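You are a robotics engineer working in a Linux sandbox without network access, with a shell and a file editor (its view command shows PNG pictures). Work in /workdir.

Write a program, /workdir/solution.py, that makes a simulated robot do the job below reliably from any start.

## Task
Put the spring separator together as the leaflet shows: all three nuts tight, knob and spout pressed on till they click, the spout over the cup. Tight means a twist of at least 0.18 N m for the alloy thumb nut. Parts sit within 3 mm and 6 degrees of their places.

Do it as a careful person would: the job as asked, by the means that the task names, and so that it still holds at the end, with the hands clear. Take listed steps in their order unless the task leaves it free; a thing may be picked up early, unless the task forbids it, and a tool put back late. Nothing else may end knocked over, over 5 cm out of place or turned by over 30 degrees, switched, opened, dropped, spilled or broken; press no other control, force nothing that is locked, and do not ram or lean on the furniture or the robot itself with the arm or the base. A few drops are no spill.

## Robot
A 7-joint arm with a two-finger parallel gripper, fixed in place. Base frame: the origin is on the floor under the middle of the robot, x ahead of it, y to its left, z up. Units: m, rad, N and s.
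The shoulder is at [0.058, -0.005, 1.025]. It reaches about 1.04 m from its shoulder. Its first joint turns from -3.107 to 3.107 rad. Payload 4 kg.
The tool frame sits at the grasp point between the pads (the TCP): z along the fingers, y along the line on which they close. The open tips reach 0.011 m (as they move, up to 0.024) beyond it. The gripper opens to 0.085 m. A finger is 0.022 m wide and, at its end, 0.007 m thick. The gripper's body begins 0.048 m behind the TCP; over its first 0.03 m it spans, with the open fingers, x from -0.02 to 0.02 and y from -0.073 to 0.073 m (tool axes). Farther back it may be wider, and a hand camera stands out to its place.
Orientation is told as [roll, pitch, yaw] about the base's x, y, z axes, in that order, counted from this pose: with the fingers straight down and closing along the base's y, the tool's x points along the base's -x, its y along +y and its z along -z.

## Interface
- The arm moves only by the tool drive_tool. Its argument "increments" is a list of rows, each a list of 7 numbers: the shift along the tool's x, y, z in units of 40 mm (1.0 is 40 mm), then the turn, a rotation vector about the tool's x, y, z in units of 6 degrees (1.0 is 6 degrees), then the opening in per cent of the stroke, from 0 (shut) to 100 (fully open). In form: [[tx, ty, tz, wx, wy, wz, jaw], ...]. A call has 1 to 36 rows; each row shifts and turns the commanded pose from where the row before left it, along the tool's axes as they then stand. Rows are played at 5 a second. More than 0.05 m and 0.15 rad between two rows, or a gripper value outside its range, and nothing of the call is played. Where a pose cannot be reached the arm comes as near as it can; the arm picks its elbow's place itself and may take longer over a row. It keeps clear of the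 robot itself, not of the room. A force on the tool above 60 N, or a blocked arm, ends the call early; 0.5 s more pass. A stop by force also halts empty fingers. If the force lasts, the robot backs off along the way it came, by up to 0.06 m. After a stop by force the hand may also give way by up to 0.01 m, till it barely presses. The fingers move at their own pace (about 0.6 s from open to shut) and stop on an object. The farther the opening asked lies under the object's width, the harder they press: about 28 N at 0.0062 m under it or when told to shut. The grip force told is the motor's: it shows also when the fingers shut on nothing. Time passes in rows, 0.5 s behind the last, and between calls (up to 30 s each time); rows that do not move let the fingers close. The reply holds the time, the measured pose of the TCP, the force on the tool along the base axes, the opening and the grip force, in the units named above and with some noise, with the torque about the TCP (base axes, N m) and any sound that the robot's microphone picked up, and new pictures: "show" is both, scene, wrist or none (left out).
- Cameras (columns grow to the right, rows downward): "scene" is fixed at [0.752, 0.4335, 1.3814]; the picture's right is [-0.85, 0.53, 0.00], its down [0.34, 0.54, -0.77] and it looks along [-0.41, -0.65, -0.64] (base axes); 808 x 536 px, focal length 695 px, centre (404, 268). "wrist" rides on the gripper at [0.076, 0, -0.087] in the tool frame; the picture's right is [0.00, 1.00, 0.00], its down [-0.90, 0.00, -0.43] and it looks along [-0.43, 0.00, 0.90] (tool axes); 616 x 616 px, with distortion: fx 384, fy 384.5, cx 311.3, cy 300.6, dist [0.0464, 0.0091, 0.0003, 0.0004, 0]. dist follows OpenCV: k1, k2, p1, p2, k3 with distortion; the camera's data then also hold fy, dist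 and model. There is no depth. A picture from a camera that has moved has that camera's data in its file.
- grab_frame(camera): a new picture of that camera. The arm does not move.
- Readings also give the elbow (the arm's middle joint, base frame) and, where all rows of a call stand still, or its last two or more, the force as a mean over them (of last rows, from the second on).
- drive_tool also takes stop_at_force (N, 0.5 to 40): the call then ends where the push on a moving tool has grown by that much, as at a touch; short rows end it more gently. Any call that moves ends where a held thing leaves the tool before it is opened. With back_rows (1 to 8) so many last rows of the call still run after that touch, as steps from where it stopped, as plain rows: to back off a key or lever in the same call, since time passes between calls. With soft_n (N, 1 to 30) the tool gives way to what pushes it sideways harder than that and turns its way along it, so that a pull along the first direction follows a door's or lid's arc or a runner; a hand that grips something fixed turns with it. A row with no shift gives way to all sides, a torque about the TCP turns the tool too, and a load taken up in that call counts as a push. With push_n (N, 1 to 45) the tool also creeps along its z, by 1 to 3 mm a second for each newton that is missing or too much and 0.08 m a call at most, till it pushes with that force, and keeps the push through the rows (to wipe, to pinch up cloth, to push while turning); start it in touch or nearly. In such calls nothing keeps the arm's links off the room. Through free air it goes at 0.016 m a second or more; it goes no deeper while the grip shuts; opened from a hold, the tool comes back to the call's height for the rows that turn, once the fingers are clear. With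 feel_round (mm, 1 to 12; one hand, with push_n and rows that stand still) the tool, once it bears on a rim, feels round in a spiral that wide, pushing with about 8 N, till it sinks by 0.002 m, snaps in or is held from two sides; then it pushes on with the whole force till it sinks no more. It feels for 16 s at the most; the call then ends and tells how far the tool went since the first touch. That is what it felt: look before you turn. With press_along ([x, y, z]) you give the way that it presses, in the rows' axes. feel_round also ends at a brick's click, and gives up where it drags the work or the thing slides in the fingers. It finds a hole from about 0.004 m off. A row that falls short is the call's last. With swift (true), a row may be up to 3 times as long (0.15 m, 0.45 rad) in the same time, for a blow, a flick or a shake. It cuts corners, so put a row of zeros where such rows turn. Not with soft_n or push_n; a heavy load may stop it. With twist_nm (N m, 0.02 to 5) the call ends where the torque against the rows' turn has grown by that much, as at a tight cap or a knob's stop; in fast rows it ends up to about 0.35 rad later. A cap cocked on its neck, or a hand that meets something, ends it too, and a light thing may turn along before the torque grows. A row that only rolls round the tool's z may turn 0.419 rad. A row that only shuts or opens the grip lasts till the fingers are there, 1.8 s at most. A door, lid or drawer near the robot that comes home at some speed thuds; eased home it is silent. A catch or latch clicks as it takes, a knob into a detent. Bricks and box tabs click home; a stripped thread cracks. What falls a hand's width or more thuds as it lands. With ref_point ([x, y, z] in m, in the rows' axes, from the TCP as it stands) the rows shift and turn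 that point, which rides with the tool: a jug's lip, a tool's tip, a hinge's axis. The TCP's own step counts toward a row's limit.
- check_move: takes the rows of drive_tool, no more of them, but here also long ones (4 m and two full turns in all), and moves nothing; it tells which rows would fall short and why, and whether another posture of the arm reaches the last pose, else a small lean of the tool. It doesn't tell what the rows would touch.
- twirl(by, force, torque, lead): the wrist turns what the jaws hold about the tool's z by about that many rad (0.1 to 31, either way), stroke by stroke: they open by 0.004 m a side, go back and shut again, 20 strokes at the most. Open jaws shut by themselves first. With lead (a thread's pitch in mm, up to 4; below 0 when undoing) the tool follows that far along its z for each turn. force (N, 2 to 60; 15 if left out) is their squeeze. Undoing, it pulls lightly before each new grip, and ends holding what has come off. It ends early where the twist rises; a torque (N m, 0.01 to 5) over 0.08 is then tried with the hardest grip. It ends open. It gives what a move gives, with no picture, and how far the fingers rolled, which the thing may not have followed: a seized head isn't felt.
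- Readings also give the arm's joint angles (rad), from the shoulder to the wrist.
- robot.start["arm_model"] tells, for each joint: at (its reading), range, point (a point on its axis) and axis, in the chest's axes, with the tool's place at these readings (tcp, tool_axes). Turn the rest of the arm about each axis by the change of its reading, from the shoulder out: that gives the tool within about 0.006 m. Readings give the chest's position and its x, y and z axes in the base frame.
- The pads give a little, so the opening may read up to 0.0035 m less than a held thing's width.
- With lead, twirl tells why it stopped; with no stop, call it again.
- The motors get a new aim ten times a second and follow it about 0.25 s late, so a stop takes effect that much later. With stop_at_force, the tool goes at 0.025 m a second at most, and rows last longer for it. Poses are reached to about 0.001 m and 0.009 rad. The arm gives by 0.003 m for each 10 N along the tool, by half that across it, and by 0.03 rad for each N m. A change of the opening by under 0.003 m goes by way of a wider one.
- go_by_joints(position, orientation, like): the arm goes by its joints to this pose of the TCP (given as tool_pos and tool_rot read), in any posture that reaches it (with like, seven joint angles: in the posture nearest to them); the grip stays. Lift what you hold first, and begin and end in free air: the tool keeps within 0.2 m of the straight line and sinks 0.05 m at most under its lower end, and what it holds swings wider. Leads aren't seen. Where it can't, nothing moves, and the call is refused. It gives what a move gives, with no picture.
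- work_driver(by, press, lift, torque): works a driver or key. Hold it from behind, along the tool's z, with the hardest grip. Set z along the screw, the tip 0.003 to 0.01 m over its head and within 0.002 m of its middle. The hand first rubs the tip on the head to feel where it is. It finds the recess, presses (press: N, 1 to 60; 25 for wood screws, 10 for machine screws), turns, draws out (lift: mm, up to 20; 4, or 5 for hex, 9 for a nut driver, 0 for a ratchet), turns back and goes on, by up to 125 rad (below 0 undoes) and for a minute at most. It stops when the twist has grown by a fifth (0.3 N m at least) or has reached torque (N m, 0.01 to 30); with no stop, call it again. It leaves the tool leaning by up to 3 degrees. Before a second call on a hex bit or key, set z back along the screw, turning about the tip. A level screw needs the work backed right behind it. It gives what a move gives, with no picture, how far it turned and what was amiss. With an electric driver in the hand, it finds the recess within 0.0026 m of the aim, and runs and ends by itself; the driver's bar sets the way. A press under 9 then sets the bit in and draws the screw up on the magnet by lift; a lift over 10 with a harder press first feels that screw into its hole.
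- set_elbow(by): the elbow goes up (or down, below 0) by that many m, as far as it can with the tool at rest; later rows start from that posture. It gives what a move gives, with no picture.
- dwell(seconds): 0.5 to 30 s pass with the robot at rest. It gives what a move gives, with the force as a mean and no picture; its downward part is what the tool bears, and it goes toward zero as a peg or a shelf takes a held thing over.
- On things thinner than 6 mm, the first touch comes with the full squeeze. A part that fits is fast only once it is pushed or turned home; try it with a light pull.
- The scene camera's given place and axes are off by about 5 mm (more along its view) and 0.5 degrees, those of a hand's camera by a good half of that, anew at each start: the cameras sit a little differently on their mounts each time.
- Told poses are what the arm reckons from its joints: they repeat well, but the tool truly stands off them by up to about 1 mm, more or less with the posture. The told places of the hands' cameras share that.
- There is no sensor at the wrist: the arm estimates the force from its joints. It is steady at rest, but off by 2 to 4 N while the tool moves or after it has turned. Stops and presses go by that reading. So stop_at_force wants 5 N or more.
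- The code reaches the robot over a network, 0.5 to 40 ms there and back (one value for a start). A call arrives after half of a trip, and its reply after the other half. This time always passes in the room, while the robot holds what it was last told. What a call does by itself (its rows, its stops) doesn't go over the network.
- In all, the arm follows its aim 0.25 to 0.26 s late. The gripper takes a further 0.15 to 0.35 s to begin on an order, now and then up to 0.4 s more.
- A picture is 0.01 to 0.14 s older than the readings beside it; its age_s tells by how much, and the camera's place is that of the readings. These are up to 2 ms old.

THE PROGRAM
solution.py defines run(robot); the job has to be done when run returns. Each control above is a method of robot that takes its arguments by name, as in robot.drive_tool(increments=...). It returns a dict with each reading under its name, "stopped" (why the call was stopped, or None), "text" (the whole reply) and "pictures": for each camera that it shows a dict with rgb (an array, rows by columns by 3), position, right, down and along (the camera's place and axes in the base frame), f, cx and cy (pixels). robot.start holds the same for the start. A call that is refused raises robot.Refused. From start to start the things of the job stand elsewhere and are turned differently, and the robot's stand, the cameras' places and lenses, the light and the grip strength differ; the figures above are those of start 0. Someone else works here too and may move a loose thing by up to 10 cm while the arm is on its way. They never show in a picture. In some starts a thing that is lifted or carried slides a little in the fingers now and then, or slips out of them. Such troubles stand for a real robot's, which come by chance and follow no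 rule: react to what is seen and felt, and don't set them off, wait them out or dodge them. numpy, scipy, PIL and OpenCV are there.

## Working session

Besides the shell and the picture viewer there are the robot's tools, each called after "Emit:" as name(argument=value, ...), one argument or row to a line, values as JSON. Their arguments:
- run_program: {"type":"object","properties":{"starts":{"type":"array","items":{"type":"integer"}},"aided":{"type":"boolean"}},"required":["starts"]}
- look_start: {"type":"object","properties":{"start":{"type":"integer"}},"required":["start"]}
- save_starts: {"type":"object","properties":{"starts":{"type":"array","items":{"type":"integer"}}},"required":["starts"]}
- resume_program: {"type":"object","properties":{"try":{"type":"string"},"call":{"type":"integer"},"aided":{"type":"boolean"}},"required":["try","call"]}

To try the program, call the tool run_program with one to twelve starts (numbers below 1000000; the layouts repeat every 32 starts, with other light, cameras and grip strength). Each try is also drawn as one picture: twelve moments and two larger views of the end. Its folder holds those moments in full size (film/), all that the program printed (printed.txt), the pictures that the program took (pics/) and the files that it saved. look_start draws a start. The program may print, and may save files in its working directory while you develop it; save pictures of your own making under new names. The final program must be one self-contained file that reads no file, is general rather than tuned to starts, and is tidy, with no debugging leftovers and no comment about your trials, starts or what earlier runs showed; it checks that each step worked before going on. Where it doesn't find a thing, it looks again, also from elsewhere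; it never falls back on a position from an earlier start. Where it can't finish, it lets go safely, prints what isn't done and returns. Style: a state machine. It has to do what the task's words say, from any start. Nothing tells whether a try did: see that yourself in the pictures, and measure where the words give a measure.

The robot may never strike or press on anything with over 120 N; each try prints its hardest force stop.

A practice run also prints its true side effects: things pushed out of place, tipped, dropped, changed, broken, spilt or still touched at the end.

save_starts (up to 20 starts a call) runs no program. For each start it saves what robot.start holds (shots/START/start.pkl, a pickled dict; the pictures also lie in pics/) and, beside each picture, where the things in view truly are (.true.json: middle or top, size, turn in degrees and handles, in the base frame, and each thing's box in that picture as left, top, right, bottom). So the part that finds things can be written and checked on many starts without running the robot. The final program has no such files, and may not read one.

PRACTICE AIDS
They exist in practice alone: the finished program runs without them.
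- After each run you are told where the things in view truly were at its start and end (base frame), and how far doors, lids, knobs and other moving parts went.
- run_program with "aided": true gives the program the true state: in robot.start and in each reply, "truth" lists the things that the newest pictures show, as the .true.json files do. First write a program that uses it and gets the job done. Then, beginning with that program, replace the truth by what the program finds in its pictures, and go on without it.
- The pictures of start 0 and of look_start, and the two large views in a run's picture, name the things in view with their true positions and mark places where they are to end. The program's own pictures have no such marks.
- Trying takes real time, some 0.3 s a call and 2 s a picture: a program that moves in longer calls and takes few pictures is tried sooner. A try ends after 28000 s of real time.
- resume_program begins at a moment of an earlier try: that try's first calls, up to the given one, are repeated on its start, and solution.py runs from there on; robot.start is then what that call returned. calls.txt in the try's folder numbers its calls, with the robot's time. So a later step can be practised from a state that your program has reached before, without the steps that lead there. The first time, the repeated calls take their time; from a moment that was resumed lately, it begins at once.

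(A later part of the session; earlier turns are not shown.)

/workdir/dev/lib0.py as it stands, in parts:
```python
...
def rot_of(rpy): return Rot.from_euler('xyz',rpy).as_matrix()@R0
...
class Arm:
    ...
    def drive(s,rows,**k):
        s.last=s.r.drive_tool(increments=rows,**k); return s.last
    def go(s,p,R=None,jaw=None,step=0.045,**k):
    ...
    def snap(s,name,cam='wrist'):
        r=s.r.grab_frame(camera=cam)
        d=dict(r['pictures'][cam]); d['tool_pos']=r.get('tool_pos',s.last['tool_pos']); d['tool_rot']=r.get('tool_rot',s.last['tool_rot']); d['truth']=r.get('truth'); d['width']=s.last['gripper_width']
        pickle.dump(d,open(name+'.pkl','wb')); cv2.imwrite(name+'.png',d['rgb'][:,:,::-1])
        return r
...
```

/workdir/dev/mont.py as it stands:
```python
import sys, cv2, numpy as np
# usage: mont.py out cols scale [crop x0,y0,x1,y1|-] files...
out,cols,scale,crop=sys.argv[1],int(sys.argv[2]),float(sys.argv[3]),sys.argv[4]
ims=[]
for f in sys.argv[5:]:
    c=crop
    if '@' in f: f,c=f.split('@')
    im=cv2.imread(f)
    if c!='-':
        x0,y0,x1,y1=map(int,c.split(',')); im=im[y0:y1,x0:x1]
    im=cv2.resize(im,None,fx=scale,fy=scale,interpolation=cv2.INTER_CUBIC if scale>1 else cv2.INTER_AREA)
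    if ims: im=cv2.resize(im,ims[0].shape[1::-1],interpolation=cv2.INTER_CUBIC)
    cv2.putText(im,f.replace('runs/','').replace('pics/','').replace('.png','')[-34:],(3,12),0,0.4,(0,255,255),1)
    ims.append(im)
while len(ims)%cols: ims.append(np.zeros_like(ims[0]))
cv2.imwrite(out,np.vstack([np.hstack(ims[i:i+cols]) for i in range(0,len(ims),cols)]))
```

View /workdir/dev/a.png

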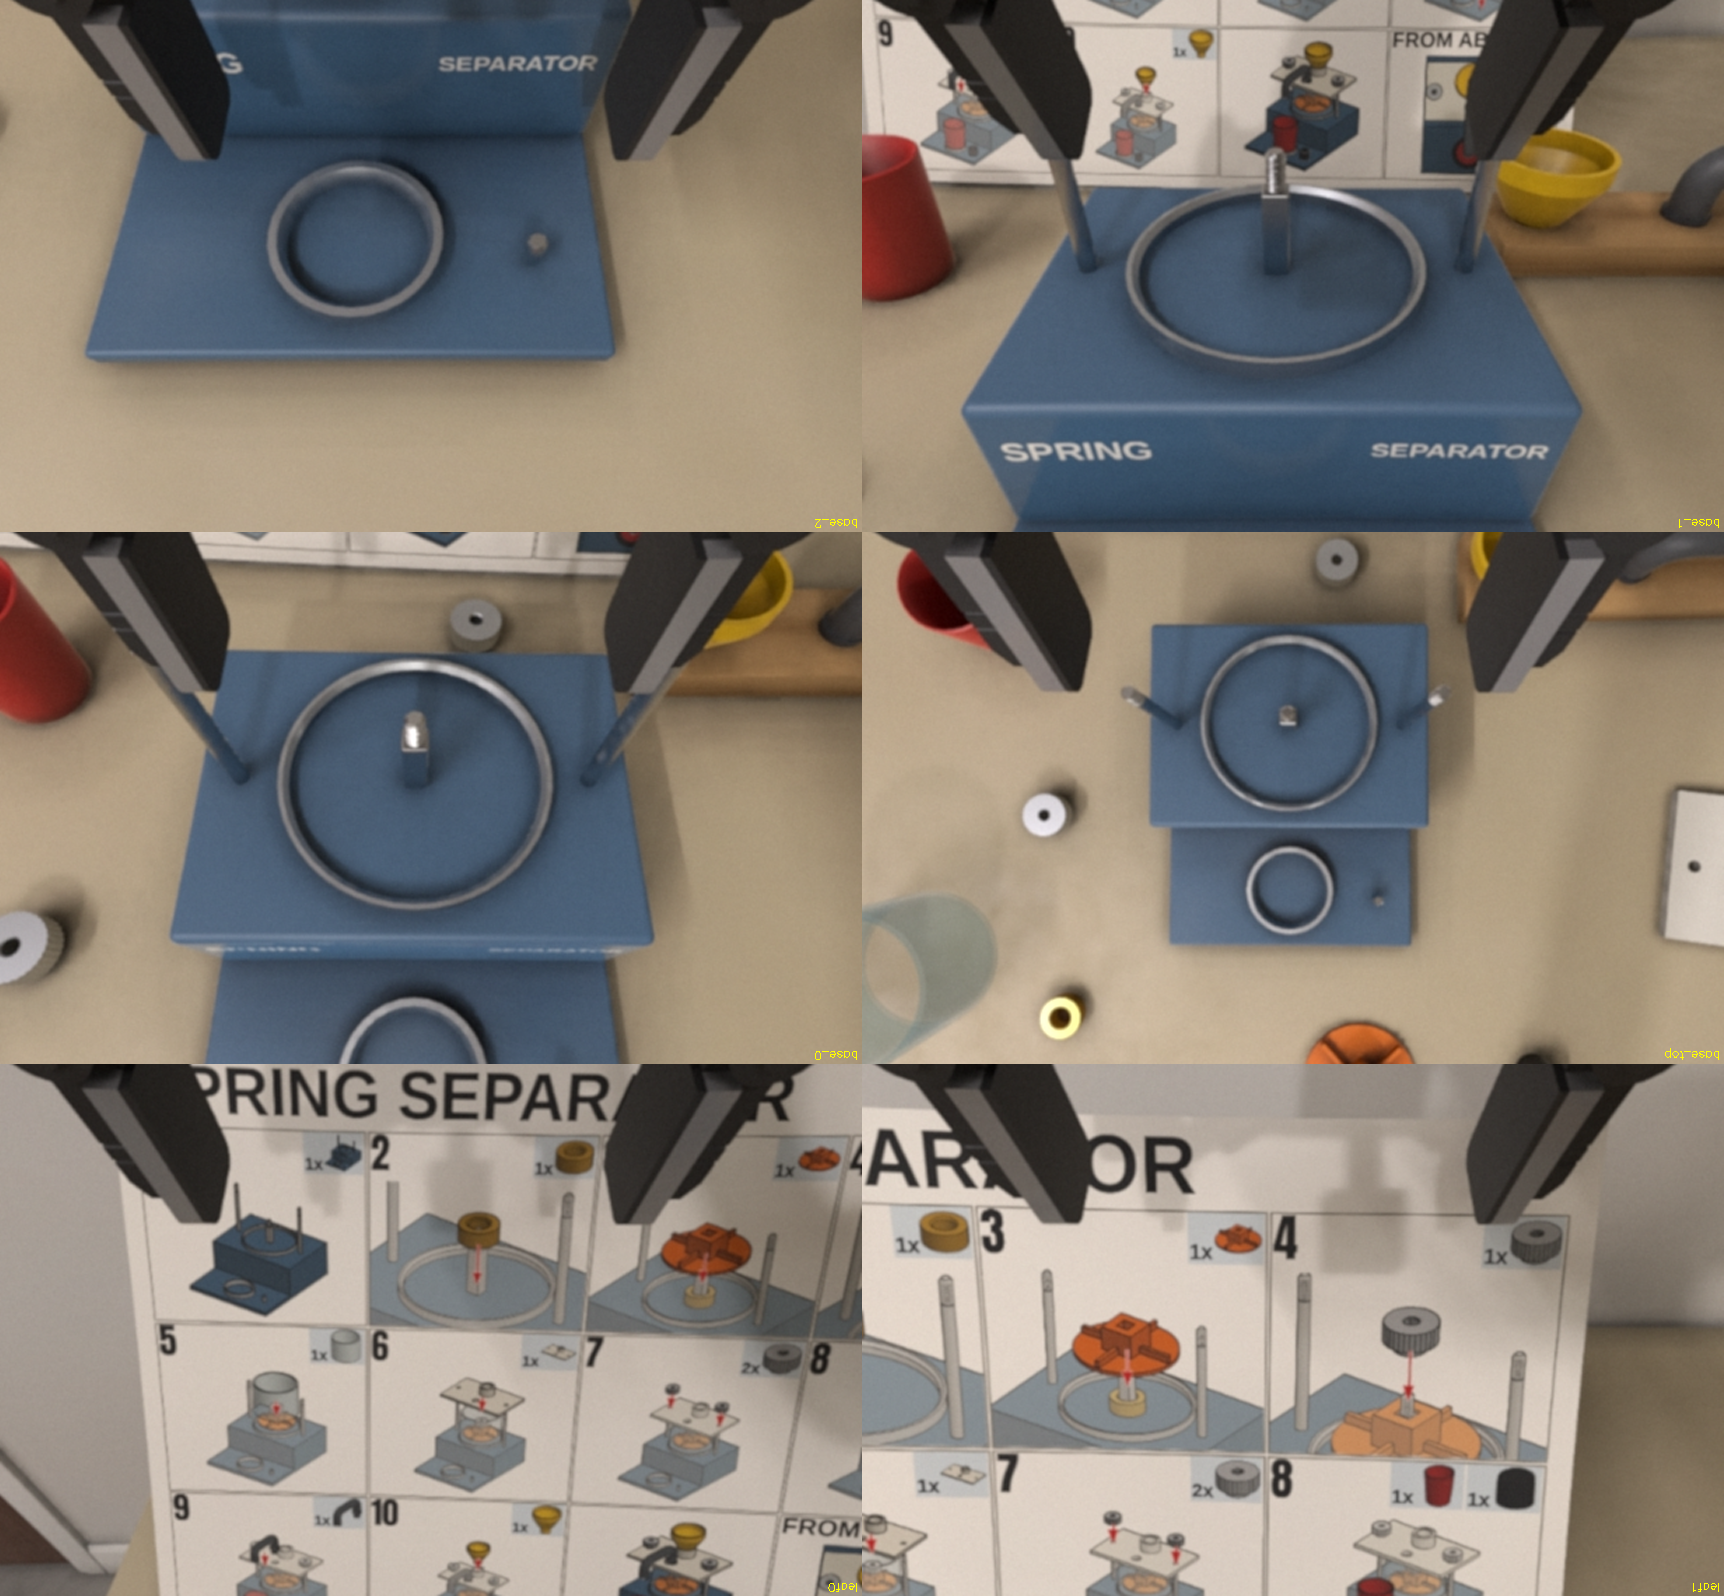

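View /workdir/dev/b.png

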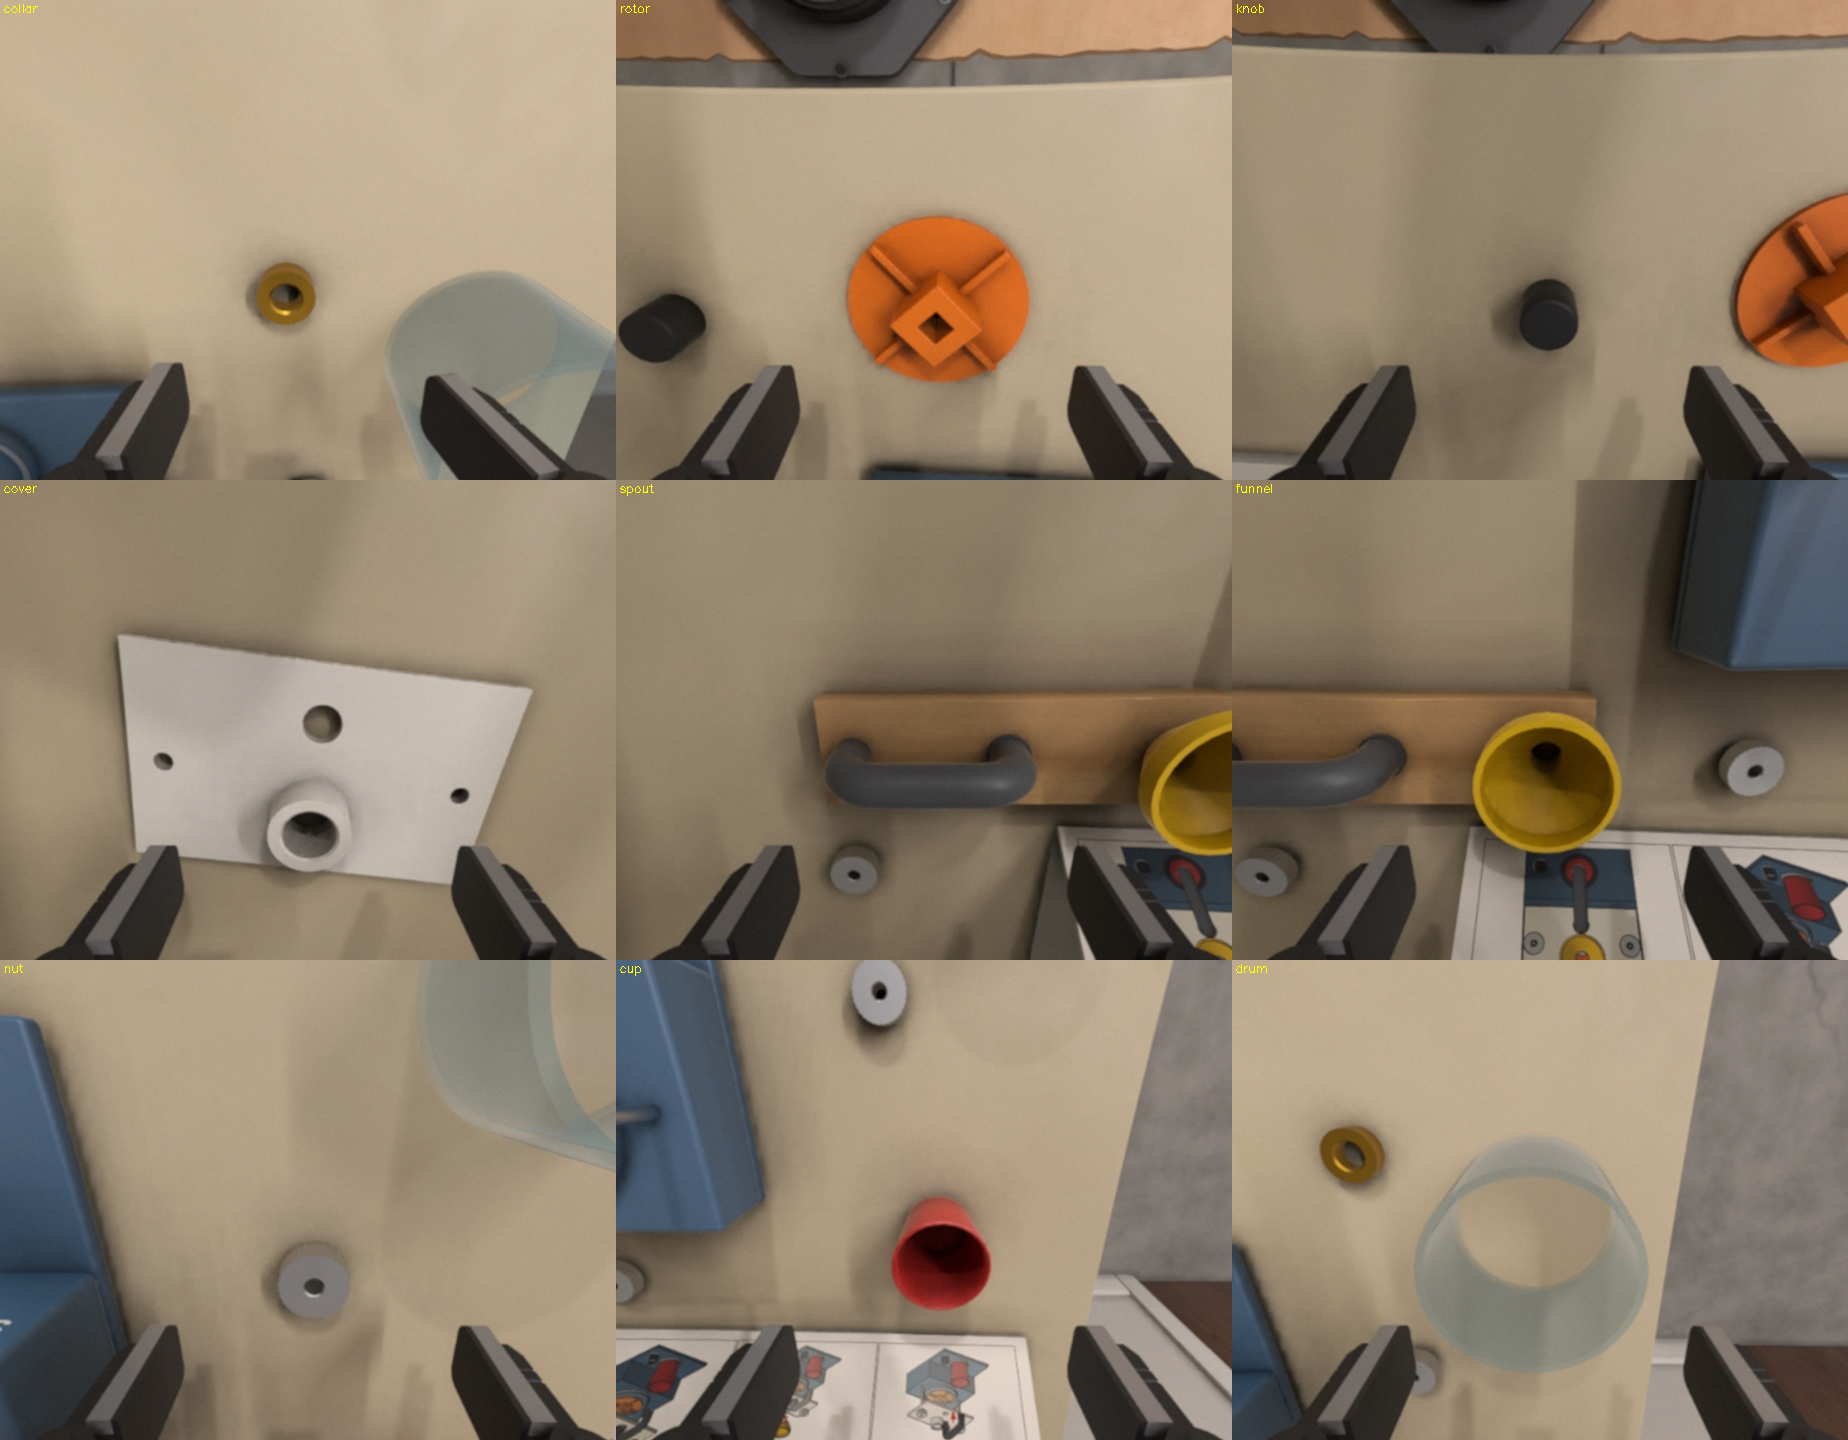

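```bash
cd /workdir; cat dev/lib0.py > solution.py; cat >> solution.py <<'E'
import time
def run(robot):
    a=Arm(robot)
    def pr(tag): 
        l=a.last; print(tag,l['time_s'],l['tool_pos'],l['tool_rot'],l['force'],l['moment'],l['joint angles'],l['gripper_width'],l['finger_force'],l['stopped'],round(time.time()%10000,1))
    a.last=robot.go_by_joints(position=[0.45,0.24,1.05],orientation=[0,0,-2.6],like=[0.55,0.5,0,1.2,0,1.45,0]); pr('gbj'); print(a.last['text'])
    a.go([0.585,0.24,0.95],rot_of([0,0,np.pi]))
    for i in range(4): a.drive([[0,0,0,0,0,0,100]]); pr('zero')
    for i in range(2): a.last=robot.dwell(seconds=1); pr('dwell')
    for i in range(8): a.drive([[0.3/40,0,0,0,0,0,100]]); pr('x+.3')
    for i in range(8): a.drive([[-0.3/40,0,0,0,0,0,100]]); pr('x-.3')
    for i in range(6): a.drive([[0,0.3/40,0,0,0,0,100]]); pr('y+.3')
    for i in range(6): a.drive([[0,0,2/40,0,0,0,100]]); pr('z+2')
    for i in range(3): a.drive([[0,0,-1/40,0,0,0,100]]*10); pr('z-10')
    for i in range(3): a.drive([[0,0,1/40,0,0,0,100]]*10+[[0,0,0,0,0,0,100]]*3); pr('z+10')
    print(a.last['text'])
    print(robot.check_move(increments=[[5,0,0,0,0,0,100]]))
    k=0
    for z,yaws in ((0.92,(0.6,1.57,2.4,3.14,3.9,4.71,5.5,6.28)),(1.02,(6.28,4.71,3.14,1.57))):
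        for y in yaws:
            if y==0.6: y=0.9
            a.go([0.585,0.24,z],rot_of([0,0,y])); a.last=robot.dwell(seconds=0.5); pr('cal'); a.snap(f'cal{k}'); 
            if z>1: a.snap(f'sc{k}','scene')
            k+=1
    for p,rpy in (([0.5,0.24,0.92],[0,0,3.14]),([0.5,0.19,0.86],[0,0,4.71]),([0.49,0.19,0.80],[0,0,6.28]),([0.5,0.24,0.92],[0,0,6.28]),([0.62,0.18,0.92],[0,0,6.28]),([0.62,0.30,0.92],[0,0,6.28]),([0.60,0.30,0.92],[0,-0.6,6.28]),([0.56,0.24,0.88],[0,-0.7,6.28])):
        a.go(p,rot_of(rpy)); a.last=robot.dwell(seconds=0.5); pr('cal'); a.snap(f'cal{k}'); k+=1
    a.go([0.5,0.24,1.0],rot_of([0,0,0]))
    for j in (60,30,0):
        a.drive([[0,0,0,0,0,0,j]]); pr('jaw'); a.snap(f'jaw{j}')
E
```

```text
(no output)
```

Emit:
run_program(
  starts=[1],
  aided=true,
)

```text
start 1: the program ran to its end; ended at 120 s after 114 calls; force stops 0; side effects: none; picture: runs/005_start1/film.png
truly, at the start (base frame, m): brass collar middle [0.411, 0.381, 0.735], turned -31.0 degrees; orange rotor middle [0.37, 0.197, 0.74], turned 43.0 degrees; clear drum middle [0.445, 0.468, 0.762], turned 177.0 degrees; white drum cover middle [0.498, -0.066, 0.742], turned -97.0 degrees; yellow inlet funnel middle [0.685, 0.11, 0.761], turned 90.0 degrees; red catch cup middle [0.659, 0.422, 0.761], turned 132.0 degrees; alloy thumb nut middle [0.535, 0.392, 0.737], turned 6.0 degrees; alloy thumb nut middle [0.695, 0.211, 0.737], turned -55.0 degrees; alloy thumb nut middle [0.758, -0.043, 0.737], turned -79.0 degrees; grey outlet spout middle [0.685, -0.001, 0.765], turned 0.0 degrees; black speed knob middle [0.378, 0.09, 0.739], turned 109.0 degrees; blue separator base middle [0.547, 0.24, 0.803], turned -90.0 degrees
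truly, at the end (base frame, m): brass collar middle [0.411, 0.381, 0.735], turned -31.0 degrees; orange rotor middle [0.37, 0.197, 0.74], turned 43.0 degrees; clear drum middle [0.445, 0.468, 0.762], turned 177.0 degrees; white drum cover middle [0.498, -0.066, 0.742], turned -97.0 degrees; yellow inlet funnel middle [0.685, 0.11, 0.761], turned 90.0 degrees; red catch cup middle [0.659, 0.422, 0.761], turned 132.0 degrees; alloy thumb nut middle [0.535, 0.392, 0.737], turned 6.0 degrees; alloy thumb nut middle [0.695, 0.211, 0.737], turned -55.0 degrees; alloy thumb nut middle [0.758, -0.043, 0.737], turned -79.0 degrees; grey outlet spout middle [0.685, -0.001, 0.765], turned 0.0 degrees; black speed knob middle [0.378, 0.09, 0.739], turned 109.0 degrees; blue separator base middle [0.547, 0.24, 0.803], turned -90.0 degrees; funnel and spout holder middle [0.685, 0.04, 0.739], turned -90.0 degrees; spring separator leaflet middle [0.836, 0.276, 0.863], turned -92.0 degrees
  0.0012] F [-3.1, 0.5, -0.7] w 0.0852 t 97.4
cal 98.4 [0.5006, 0.1896, 0.8607] [-0.002, 0.0, -1.574] [-2.9, 0.5, -0.9] [-0.1, -0.24, 0.16] [0.082, 0.668, -0.51, 1.649, 0.386, 0.927, 0.833] 0.0852 0.2 None 5035.6
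go [0.49 0.19 0.8 ] err mm [-0.7  0.4 -1.1] rot [ 0.003  -0.005   0.0032] F [-1.7, -0.8, 0.1] w 0.0852 t 101.4
cal 102.5 [0.4899, 0.1904, 0.7999] [0.003, -0.006, -0.003] [-1.5, -0.8, -0.7] [0.22, -0.27, 0.01] [-0.087, 0.871, -0.829, 1.738, 0.803, 0.901, 2.046] 0.0852 0.0 None 5039.4
go [0.5  0.24 0.92] err mm [ 0.2  0.  -0.6] rot [ 0.002   0.001  -0.0008] F [-0.9, -0.4, -0.2] w 0.0852 t 103.6
cal 104.7 [0.5, 0.2402, 0.9189] [0.002, 0.003, -0.004] [-1.1, 0.0, -0.4] [0.03, -0.11, 0.04] [-0.028, 0.771, -0.96, 1.482, 0.648, 1.23, 2.122] 0.0852 0.2 None 5042.1
go [0.62 0.18 0.92] err mm [0.7 0.  0.5] rot [-0.003   0.003  -0.0008] F [-1.3, 0.1, -0.3] w 0.0852 t 106.0
cal 107.0 [0.6207, 0.1801, 0.9206] [-0.005, 0.002, -0.002] [-1.1, -0.2, -0.5] [-0.13, -0.4, -0.18] [-0.065, 0.929, -0.904, 1.103, 0.696, 1.401, 2.41] 0.0852 0.1 None 5044.6
go [0.62 0.3  0.92] err mm [0.1 0.1 0.1] rot [-0.002  -0.002   0.0002] F [-2.0, -0.5, -0.3] w 0.0852 t 108.2
cal 109.2 [0.6193, 0.3004, 0.9201] [0.002, -0.003, -0.002] [-0.8, 0.4, 0.0] [0.06, -0.21, -0.05] [0.209, 1.014, -0.853, 0.866, 0.698, 1.485, 2.318] 0.0852 0.1 None 5047.0
go [0.6  0.3  0.92] err mm [ 0.8 -0.5 -0.1] rot [0.     0.003  0.0032] F [1.9, 1.1, -3.4] w 0.0852 t 110.8
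cal 111.9 [0.6005, 0.2997, 0.92] [0.0, -0.597, 0.0] [2.0, 1.2, -3.4] [0.02, 0.09, -0.27] [0.325, 0.661, -0.567, 1.663, 1.189, 0.777, 1.576] 0.0852 0.0 None 5050.3
go [0.56 0.24 0.88] err mm [-0.6 -0.1 -0.6] rot [-0.0008 -0.005   0.0005] F [0.5, -0.2, -1.8] w 0.0852 t 113.1
cal 114.2 [0.5597, 0.2401, 0.8801] [-0.004, -0.707, -0.004] [-0.2, 0.0, -1.8] [-0.12, -0.37, 0.02] [0.389, 0.595, -0.401, 2.028, 1.682, 0.639, 0.977] 0.0852 0.1 None 5053.0
go [0.5  0.24 1.  ] err mm [ 0.5 -0.4  0.7] rot [0.002 0.    0.005] F [-1.1, 0.6, -1.4] w 0.0852 t 116.5
jaw 117.6 [0.5005, 0.2399, 1.0006] [0.002, 0.0, -0.005] [-0.8, 0.6, -1.6] [-0.05, -0.22, -0.01] [-0.019, 0.677, -0.972, 1.332, 0.55, 1.412, 2.208] 0.0512 0.0 None 5056.6
jaw 118.8 [0.5005, 0.2399, 1.0006] [0.002, 0.0, -0.005] [-1.0, 0.3, -1.7] [-0.03, -0.25, 0.03] [-0.019, 0.677, -0.972, 1.332, 0.55, 1.412, 2.208] 0.0252 0.0 None 5058.6
jaw 120.0 [0.5005, 0.2399, 1.0006] [0.002, 0.0, -0.005] [-1.1, 0.5, -1.7] [-0.06, -0.3, 0.02] [-0.019, 0.677, -0.972, 1.332, 0.55, 1.412, 2.208] 0.0 26.1 None 5060.8
```

```bash
cd /workdir; d=$(ls -d runs/* | tail -1); echo $d; head -n 90 $d/printed.txt | cut -c1-330
```

```text
runs/005_start1
gbj 6.7 [0.4504, 0.2401, 1.0497] [0.002, 0.0, -2.601] [-3.9, 1.0, -1.3] [-0.31, -0.39, 0.26] [0.459, 0.37, -0.133, 1.393, 0.051, 1.384, -0.052] 0.0852 0.0 None 4955.6
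time_s: 6.7
tool_pos: [0.4504, 0.2401, 1.0497]
tool_rot: [0.002, 0.0, -2.601]
force: [-3.9, 1.0, -1.3]
moment: [-0.31, -0.39, 0.26]
gripper_width: 0.0852
finger_force: 0.0
joint angles: [0.459, 0.37, -0.133, 1.393, 0.051, 1.384, -0.052]
elbow: [0.198, 0.0619, 1.418]
chest position: [-0.0001, -0.0002, 1.025]
chest axes: [[1.0, 0.0, 0.0], [0.0, 1.0, 0.0], [0.0, 0.0, 1.0]]
go [0.585 0.24  0.95 ] err mm [-0.1 -0.5  0.2] rot [-0.002   0.007  -0.0036] F [-4.9, 0.6, -1.0] w 0.0852 t 8.1
zero 8.8 [0.5844, 0.2405, 0.9504] [0.002, -0.004, 3.142] [-4.4, -0.5, -1.6] [-0.04, -0.45, 0.1] [0.435, 0.712, 0.014, 1.129, -0.01, 1.306, -0.421] 0.0852 0.2 None 4957.2
zero 9.5 [0.5844, 0.2405, 0.9506] [0.002, -0.001, -3.142] [-4.6, -0.5, -1.4] [-0.06, -0.51, 0.08] [0.435, 0.71, 0.014, 1.129, -0.01, 1.306, -0.421] 0.0852 0.1 None 4957.6
zero 10.3 [0.5844, 0.2405, 0.9505] [0.002, -0.003, -3.142] [-4.5, -0.5, -1.3] [-0.08, -0.46, 0.1] [0.435, 0.71, 0.014, 1.129, -0.01, 1.306, -0.421] 0.0852 0.1 None 4958.0
zero 11.0 [0.5844, 0.2405, 0.9505] [0.002, -0.003, -3.142] [-4.6, -0.5, -0.9] [-0.09, -0.44, 0.1] [0.435, 0.71, 0.014, 1.129, -0.01, 1.306, -0.421] 0.0852 0.0 None 4958.5
dwell 12.5 [0.5844, 0.2405, 0.9505] [0.002, -0.003, -3.142] [-4.8, -0.6, -1.1] [-0.03, -0.49, 0.09] [0.435, 0.71, 0.014, 1.129, -0.01, 1.306, -0.421] 0.0852 0.1 None 4959.3
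dwell 14.0 [0.5844, 0.2405, 0.9505] [0.002, -0.003, -3.142] [-4.4, -0.4, -1.2] [-0.08, -0.44, 0.07] [0.435, 0.71, 0.014, 1.129, -0.01, 1.306, -0.421] 0.0852 0.0 None 4960.3
x+.3 14.8 [0.5844, 0.2404, 0.9505] [0.002, -0.003, -3.142] [-4.4, -0.5, -1.2] [-0.1, -0.42, 0.06] [0.435, 0.71, 0.014, 1.129, -0.01, 1.306, -0.421] 0.0852 0.0 None 4960.8
x+.3 15.5 [0.5844, 0.2405, 0.9505] [0.002, -0.003, -3.142] [-4.4, -0.6, -1.6] [-0.09, -0.42, 0.06] [0.435, 0.71, 0.014, 1.129, -0.01, 1.306, -0.421] 0.0852 0.0 None 4961.2
x+.3 16.2 [0.5851, 0.2407, 0.9503] [0.002, -0.003, -3.142] [-4.9, -0.8, -1.5] [-0.07, -0.6, 0.1] [0.435, 0.714, 0.014, 1.124, -0.01, 1.307, -0.421] 0.0852 0.0 None 4961.6
x+.3 17.0 [0.5856, 0.2397, 0.9503] [0.002, -0.003, 3.142] [-5.4, 0.1, -1.8] [-0.13, -0.6, 0.08] [0.433, 0.714, 0.014, 1.124, -0.01, 1.307, -0.419] 0.0852 0.0 None 4962.1
x+.3 17.7 [0.5855, 0.2399, 0.9504] [0.002, -0.003, -3.142] [-5.3, -0.2, -2.0] [-0.06, -0.65, 0.11] [0.433, 0.714, 0.014, 1.124, -0.01, 1.307, -0.419] 0.0852 0.2 None 4962.5
x+.3 18.4 [0.5868, 0.2402, 0.9502] [0.002, -0.003, -3.142] [-5.2, -0.9, -1.4] [0.0, -0.65, 0.19] [0.433, 0.716, 0.014, 1.119, -0.01, 1.309, -0.419] 0.0852 0.1 None 4963.2
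x+.3 19.1 [0.5867, 0.2402, 0.9502] [0.002, -0.003, -3.142] [-5.1, -0.8, -1.2] [-0.03, -0.67, 0.21] [0.433, 0.716, 0.014, 1.119, -0.01, 1.309, -0.419] 0.0852 0.0 None 4963.7
x+.3 19.9 [0.5867, 0.2402, 0.9503] [0.002, -0.003, -3.142] [-5.1, -0.8, -1.0] [0.01, -0.69, 0.24] [0.433, 0.716, 0.014, 1.119, -0.01, 1.309, -0.419] 0.0852 0.1 None 4964.1
x-.3 20.6 [0.5867, 0.2402, 0.9503] [0.002, -0.003, -3.142] [-5.1, -0.8, -0.9] [0.02, -0.68, 0.23] [0.433, 0.716, 0.014, 1.119, -0.01, 1.309, -0.419] 0.0852 0.1 None 4964.6
x-.3 21.3 [0.5867, 0.2402, 0.9503] [0.002, -0.003, -3.142] [-5.0, -0.8, -0.8] [0.0, -0.68, 0.23] [0.433, 0.716, 0.014, 1.119, -0.01, 1.309, -0.419] 0.0852 0.0 None 4965.0
x-.3 22.1 [0.5856, 0.2397, 0.9503] [0.002, -0.002, -3.142] [-4.0, -1.0, -0.6] [0.08, -0.42, 0.19] [0.433, 0.714, 0.014, 1.124, -0.01, 1.307, -0.419] 0.0852 0.1 None 4965.4
x-.3 22.8 [0.5856, 0.2397, 0.9503] [0.002, -0.003, -3.142] [-4.3, -0.9, -0.3] [0.04, -0.46, 0.2] [0.433, 0.714, 0.014, 1.124, -0.01, 1.307, -0.419] 0.0852 0.0 None 4965.9
x-.3 23.5 [0.5856, 0.2397, 0.9502] [0.002, -0.003, -3.142] [-4.3, -0.9, -0.6] [0.09, -0.45, 0.2] [0.433, 0.714, 0.014, 1.124, -0.01, 1.307, -0.419] 0.0852 0.1 None 4966.6
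x-.3 24.2 [0.5851, 0.2408, 0.9503] [0.002, -0.003, -3.142] [-4.1, -0.7, -0.9] [0.09, -0.48, 0.09] [0.435, 0.714, 0.014, 1.124, -0.01, 1.307, -0.421] 0.0852 0.2 None 4967.0
x-.3 25.0 [0.5843, 0.2406, 0.9506] [0.002, -0.002, -3.142] [-4.0, -0.1, -1.1] [0.0, -0.41, 0.06] [0.435, 0.71, 0.014, 1.129, -0.01, 1.304, -0.421] 0.0852 0.0 None 4967.4
x-.3 25.7 [0.5844, 0.2406, 0.9505] [0.002, -0.003, -3.142] [-4.0, -0.1, -0.9] [0.02, -0.44, 0.12] [0.435, 0.71, 0.014, 1.129, -0.01, 1.304, -0.421] 0.0852 0.1 None 4967.8
y+.3 26.4 [0.5843, 0.2406, 0.9504] [0.002, -0.003, -3.142] [-3.8, -0.3, -1.0] [0.02, -0.4, 0.14] [0.435, 0.71, 0.014, 1.129, -0.01, 1.304, -0.421] 0.0852 0.0 None 4968.3
y+.3 27.2 [0.5848, 0.2392, 0.9503] [0.002, -0.004, 3.142] [-4.1, -0.2, -1.0] [0.0, -0.31, 0.16] [0.433, 0.71, 0.014, 1.129, -0.01, 1.304, -0.419] 0.0852 0.0 None 4968.7
y+.3 27.9 [0.5847, 0.2393, 0.9504] [0.002, -0.003, -3.142] [-4.1, 0.1, -1.0] [-0.06, -0.34, 0.14] [0.433, 0.71, 0.014, 1.129, -0.01, 1.304, -0.419] 0.0852 0.1 None 4969.2
y+.3 28.6 [0.5847, 0.2393, 0.9503] [0.002, -0.003, -3.142] [-4.1, 0.0, -1.1] [-0.05, -0.34, 0.16] [0.433, 0.71, 0.014, 1.129, -0.01, 1.304, -0.419] 0.0852 0.1 None 4969.8
y+.3 29.4 [0.5847, 0.2393, 0.9503] [0.002, -0.003, -3.142] [-4.1, 0.4, -1.1] [-0.12, -0.35, 0.18] [0.433, 0.71, 0.014, 1.129, -0.01, 1.304, -0.419] 0.0852 0.0 None 4970.2
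y+.3 30.1 [0.5841, 0.2382, 0.9505] [0.002, -0.002, 3.142] [-4.1, 1.1, -1.2] [-0.3, -0.27, 0.17] [0.431, 0.709, 0.014, 1.134, -0.01, 1.302, -0.417] 0.0852 0.1 None 4970.7
z+2 30.8 [0.5843, 0.2381, 0.9482] [0.002, -0.003, -3.142] [-4.2, 0.9, 0.3] [-0.22, -0.42, 0.27] [0.431, 0.71, 0.014, 1.138, -0.01, 1.297, -0.417] 0.0852 0.1 None 4971.1
z+2 31.5 [0.5842, 0.2381, 0.9462] [0.002, -0.003, -3.142] [-3.4, 0.9, -0.1] [-0.1, -0.22, 0.39] [0.431, 0.712, 0.014, 1.141, -0.01, 1.292, -0.417] 0.0852 0.1 None 4971.6
z+2 32.3 [0.584, 0.2381, 0.9439] [0.002, -0.003, -3.142] [-4.5, 0.5, 0.1] [-0.16, -0.31, 0.39] [0.431, 0.714, 0.014, 1.147, -0.01, 1.286, -0.417] 0.0852 0.0 None 4972.1
z+2 33.0 [0.5838, 0.238, 0.9418] [0.002, -0.003, -3.142] [-3.9, 0.6, 0.0] [-0.21, -0.2, 0.42] [0.431, 0.714, 0.014, 1.15, -0.01, 1.279, -0.417] 0.0852 0.0 None 4972.5
z+2 33.7 [0.5842, 0.2381, 0.9406] [0.002, -0.003, -3.142] [-3.7, 1.2, 0.0] [-0.31, -0.21, 0.38] [0.431, 0.716, 0.014, 1.154, -0.01, 1.276, -0.417] 0.0852 0.1 None 4973.3
z+2 34.5 [0.5841, 0.2379, 0.9381] [0.002, -0.003, -3.142] [-3.8, 0.5, 0.2] [-0.18, -0.23, 0.4] [0.431, 0.717, 0.014, 1.157, -0.009, 1.271, -0.417] 0.0852 0.2 None 4973.7
z-10 37.0 [0.5844, 0.2381, 0.9483] [0.002, -0.002, -3.142] [-4.3, -0.5, -1.5] [-0.04, -0.27, -0.01] [0.431, 0.71, 0.014, 1.138, -0.009, 1.297, -0.417] 0.0852 0.1 None 4974.9
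z-10 39.5 [0.5842, 0.238, 0.9585] [0.002, -0.003, -3.142] [-4.8, -0.1, -3.2] [0.05, -0.26, -0.08] [0.431, 0.703, 0.014, 1.119, -0.009, 1.323, -0.417] 0.0852 0.1 None 4976.4
z-10 42.0 [0.5846, 0.238, 0.9679] [0.002, -0.002, -3.142] [-4.5, 0.4, -3.0] [0.06, -0.37, -0.12] [0.431, 0.698, 0.014, 1.098, -0.009, 1.349, -0.417] 0.0852 0.1 None 4978.1
z+10 45.2 [0.5846, 0.238, 0.9582] [0.002, -0.003, -3.142] [-4.2, -0.2, -1.1] [0.01, -0.25, 0.33] [0.431, 0.703, 0.014, 1.117, -0.009, 1.325, -0.417] 0.0852 0.0 None 4979.7
z+10 48.3 [0.5844, 0.238, 0.9486] [0.002, -0.003, -3.142] [-3.6, 0.9, -0.8] [-0.24, -0.3, 0.09] [0.431, 0.71, 0.014, 1.136, -0.009, 1.299, -0.417] 0.0852 0.2 None 4981.7
z+10 51.4 [0.5846, 0.2378, 0.9382] [0.002, -0.003, -3.142] [-4.7, 1.0, -1.0] [-0.09, -0.35, 0.16] [0.431, 0.717, 0.014, 1.155, -0.009, 1.271, -0.417] 0.0852 0.2 None 4983.3
time_s: 51.4
tool_pos: [0.5846, 0.2378, 0.9382]
tool_rot: [0.002, -0.003, -3.142]
force: [-4.7, 1.0, -1.0]
mean force: [-4.86, 0.79, -1.03]
moment: [-0.09, -0.35, 0.16]
gripper_width: 0.0852
finger_force: 0.2
joint angles: [0.431, 0.717, 0.014, 1.155, -0.009, 1.271, -0.417]
elbow: [0.314, 0.111, 1.342]
joints allow a turn about the tool's z of: [3.142, -4.014]
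chest position: [-0.0001, -0.0002, 1.025]
chest axes: [[1.0, 0.0, 0.0], [0.0, 1.0, 0.0], [0.0, 0.0, 1.0]]
{'stopped': None, 'text': 'would fall short: row 1 (row 1: joint 4 at its end (1 is at the shoulder); short by 0.065 m and 0.0 rad; no clear posture reaches the last pose from here; it does with the tool turned by [0.367, -0.367, 0.0] rad about the base axes)', 'would fall short': 'row 1 (row 1: joint 4 at its end (1 is at the s
go [0.585 0.24  0.92 ] err mm [-0.5  0.3 -0.6] rot [ 0.0027 -0.0047  0.002 ] F [-3.5, -1.8, -1.6] w 0.0852 t 55.4
cal 56.4 [0.5848, 0.2401, 0.9194] [-0.002, -0.005, 0.906] [-3.7, -1.6, -1.6] [0.32, -0.52, 0.0] [0.696, 0.764, 0.539, 1.211, -0.384, 1.258, -2.403] 0.0852 0.0 None 4987.4
go [0.585 0.24  0.92 ] err mm [ 0.   0.  -0.1] rot [ 0.002  0.002 -0.003] F [-5.0, 1.6, -0.4] w 0.0852 t 58.0
cal 59.0 [0.5848, 0.2402, 0.9198] [0.002, -0.002, 1.564] [-4.6, 1.7, -0.3] [-0.32, -0.5, 0.13] [0.618, 0.749, 0.382, 1.196, -0.272, 1.248, -1.82] 0.0852 0.1 None 4990.9
go [0.585 0.24  0.92 ] err mm [0.2 0.1 0.4] rot [-0.0037  0.0034  0.002 ] F [-3.3, 1.2, -4.1] w 0.0852 t 60.8
cal 61.8 [0.5851, 0.2401, 0.9204] [0.005, 0.0, 2.398] [-3.5, 1.4, -4.1] [-0.25, -0.21, 0.01] [0.518, 0.738, 0.182, 1.182, -0.127, 1.237, -1.084] 0.0852 0.0 None 4993.8
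go [0.585 0.24  0.92 ] err mm [ 0.2 -0.7 -0.2] rot [ 0.005  -0.002   0.0082] F [-4.7, 0.8, -0.6] w 0.0852 t 63.6
cal 64.7 [0.5849, 0.2396, 0.9196] [-0.005, 0.002, -3.136] [-4.3, 1.1, -0.5] [-0.34, -0.42, 0.21] [0.422, 0.731, -0.002, 1.194, -0.003, 1.213, -0.419] 0.0852 0.0 None 4997.7
go [0.585 0.24  0.92 ] err mm [-0.4  0.9  0.1] rot [-0.0064 -0.0005 -0.0028] F [-3.4, 1.0, -1.3] w 0.0852 t 66.4
cal 67.5 [0.5847, 0.241, 0.9202] [0.005, -0.003, -2.387] [-3.0, 1.1, -1.1] [-0.07, -0.16, 0.09] [0.342, 0.745, -0.176, 1.178, 0.133, 1.23, 0.236] 0.0852 0.0 None 5001.1
go [0.585 0.24  0.92 ] err mm [ 0.2 -0.5  0.4] rot [-0.     -0.003   0.0042] F [-3.1, 0.4, -2.9] w 0.0852 t 69.2
cal 70.3 [0.5849, 0.2398, 0.9202] [0.002, 0.0, -1.571] [-3.1, 0.5, -2.7] [-0.17, -0.27, -0.04] [0.243, 0.766, -0.374, 1.18, 0.272, 1.241, 0.963] 0.0852 0.1 None 5004.4
go [0.585 0.24  0.92 ] err mm [-0.1  0.3  0.1] rot [ 0.     -0.0028  0.0032] F [-3.2, 0.5, -1.1] w 0.0852 t 72.1
cal 73.1 [0.5849, 0.2403, 0.92] [0.002, -0.002, -0.784] [-3.2, 0.5, -1.0] [-0.04, -0.39, 0.0] [0.162, 0.803, -0.557, 1.173, 0.41, 1.271, 1.662] 0.0852 0.1 None 5007.3
go [0.585 0.24  0.92 ] err mm [ 0.1 -0.8 -0.1] rot [ 0.004   0.007  -0.0018] F [-1.2, -0.9, 0.1] w 0.0852 t 74.9
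cal 75.9 [0.5845, 0.2403, 0.9198] [0.004, 0.007, -0.004] [-1.0, -0.6, -0.1] [0.03, -0.22, 0.1] [0.091, 0.852, -0.733, 1.161, 0.539, 1.319, 2.363] 0.0852 0.0 None 5010.7
go [0.585 0.24  1.02 ] err mm [ 0.2 -0.5  0.5] rot [-0.002  -0.002  -0.0008] F [-0.5, -0.1, 0.0] w 0.0852 t 77.1
cal 78.1 [0.5855, 0.2395, 1.0205] [-0.003, -0.002, -0.004] [-0.6, -0.4, 0.7] [0.07, 0.08, -0.03] [0.127, 0.78, -0.749, 0.944, 0.503, 1.571, 2.426] 0.0852 0.0 None 5013.3
go [0.585 0.24  1.02 ] err mm [0.  0.2 0.4] rot [0.002  0.007  0.0042] F [-3.0, 1.9, -2.0] w 0.0852 t 81.2
cal 82.2 [0.5851, 0.2401, 1.0204] [-0.007, 0.002, -1.566] [-2.6, 2.1, -2.1] [-0.42, -0.24, -0.09] [0.25, 0.717, -0.412, 0.946, 0.262, 1.527, 0.997] 0.0852 0.0 None 5017.5
go [0.585 0.24  1.02 ] err mm [-0.1  0.1  0.7] rot [ 0.002 -0.004 -0.005] F [-4.3, 1.0, -2.2] w 0.0852 t 85.2
cal 86.3 [0.5851, 0.2399, 1.0202] [-0.002, 0.002, 3.138] [-3.7, 1.1, -1.6] [-0.26, -0.24, 0.12] [0.398, 0.677, -0.063, 0.969, 0.038, 1.494, -0.454] 0.0852 0.1 None 5022.4
go [0.585 0.24  1.02 ] err mm [-0.3  0.4 -0.3] rot [-0.002 -0.004 -0.004] F [-2.4, -0.1, -0.4] w 0.0852 t 89.3
```

```bash
cd /workdir/runs/005_start1; python3 ../../dev/mont.py /workdir/dev/a.png 3 1 0,0,616,616 cal1.png cal3.png cal14.png cal19.png jaw30.png jaw0.png;  python3 ../../dev/mont.py /workdir/dev/b.png 2 1 - film/$(ls film | sed -n 6p) film/$(ls film | sed -n 7p) film/$(ls film | sed -n 8p) film/$(ls film | sed -n 10p); ls film
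```

```text
00_0s.png
01_13s.png
02_23s.png
03_33s.png
04_45s.png
05_56s.png
06_73s.png
07_78s.png
08_86s.png
09_97s.png
10_109s.png
11_120s.png
```

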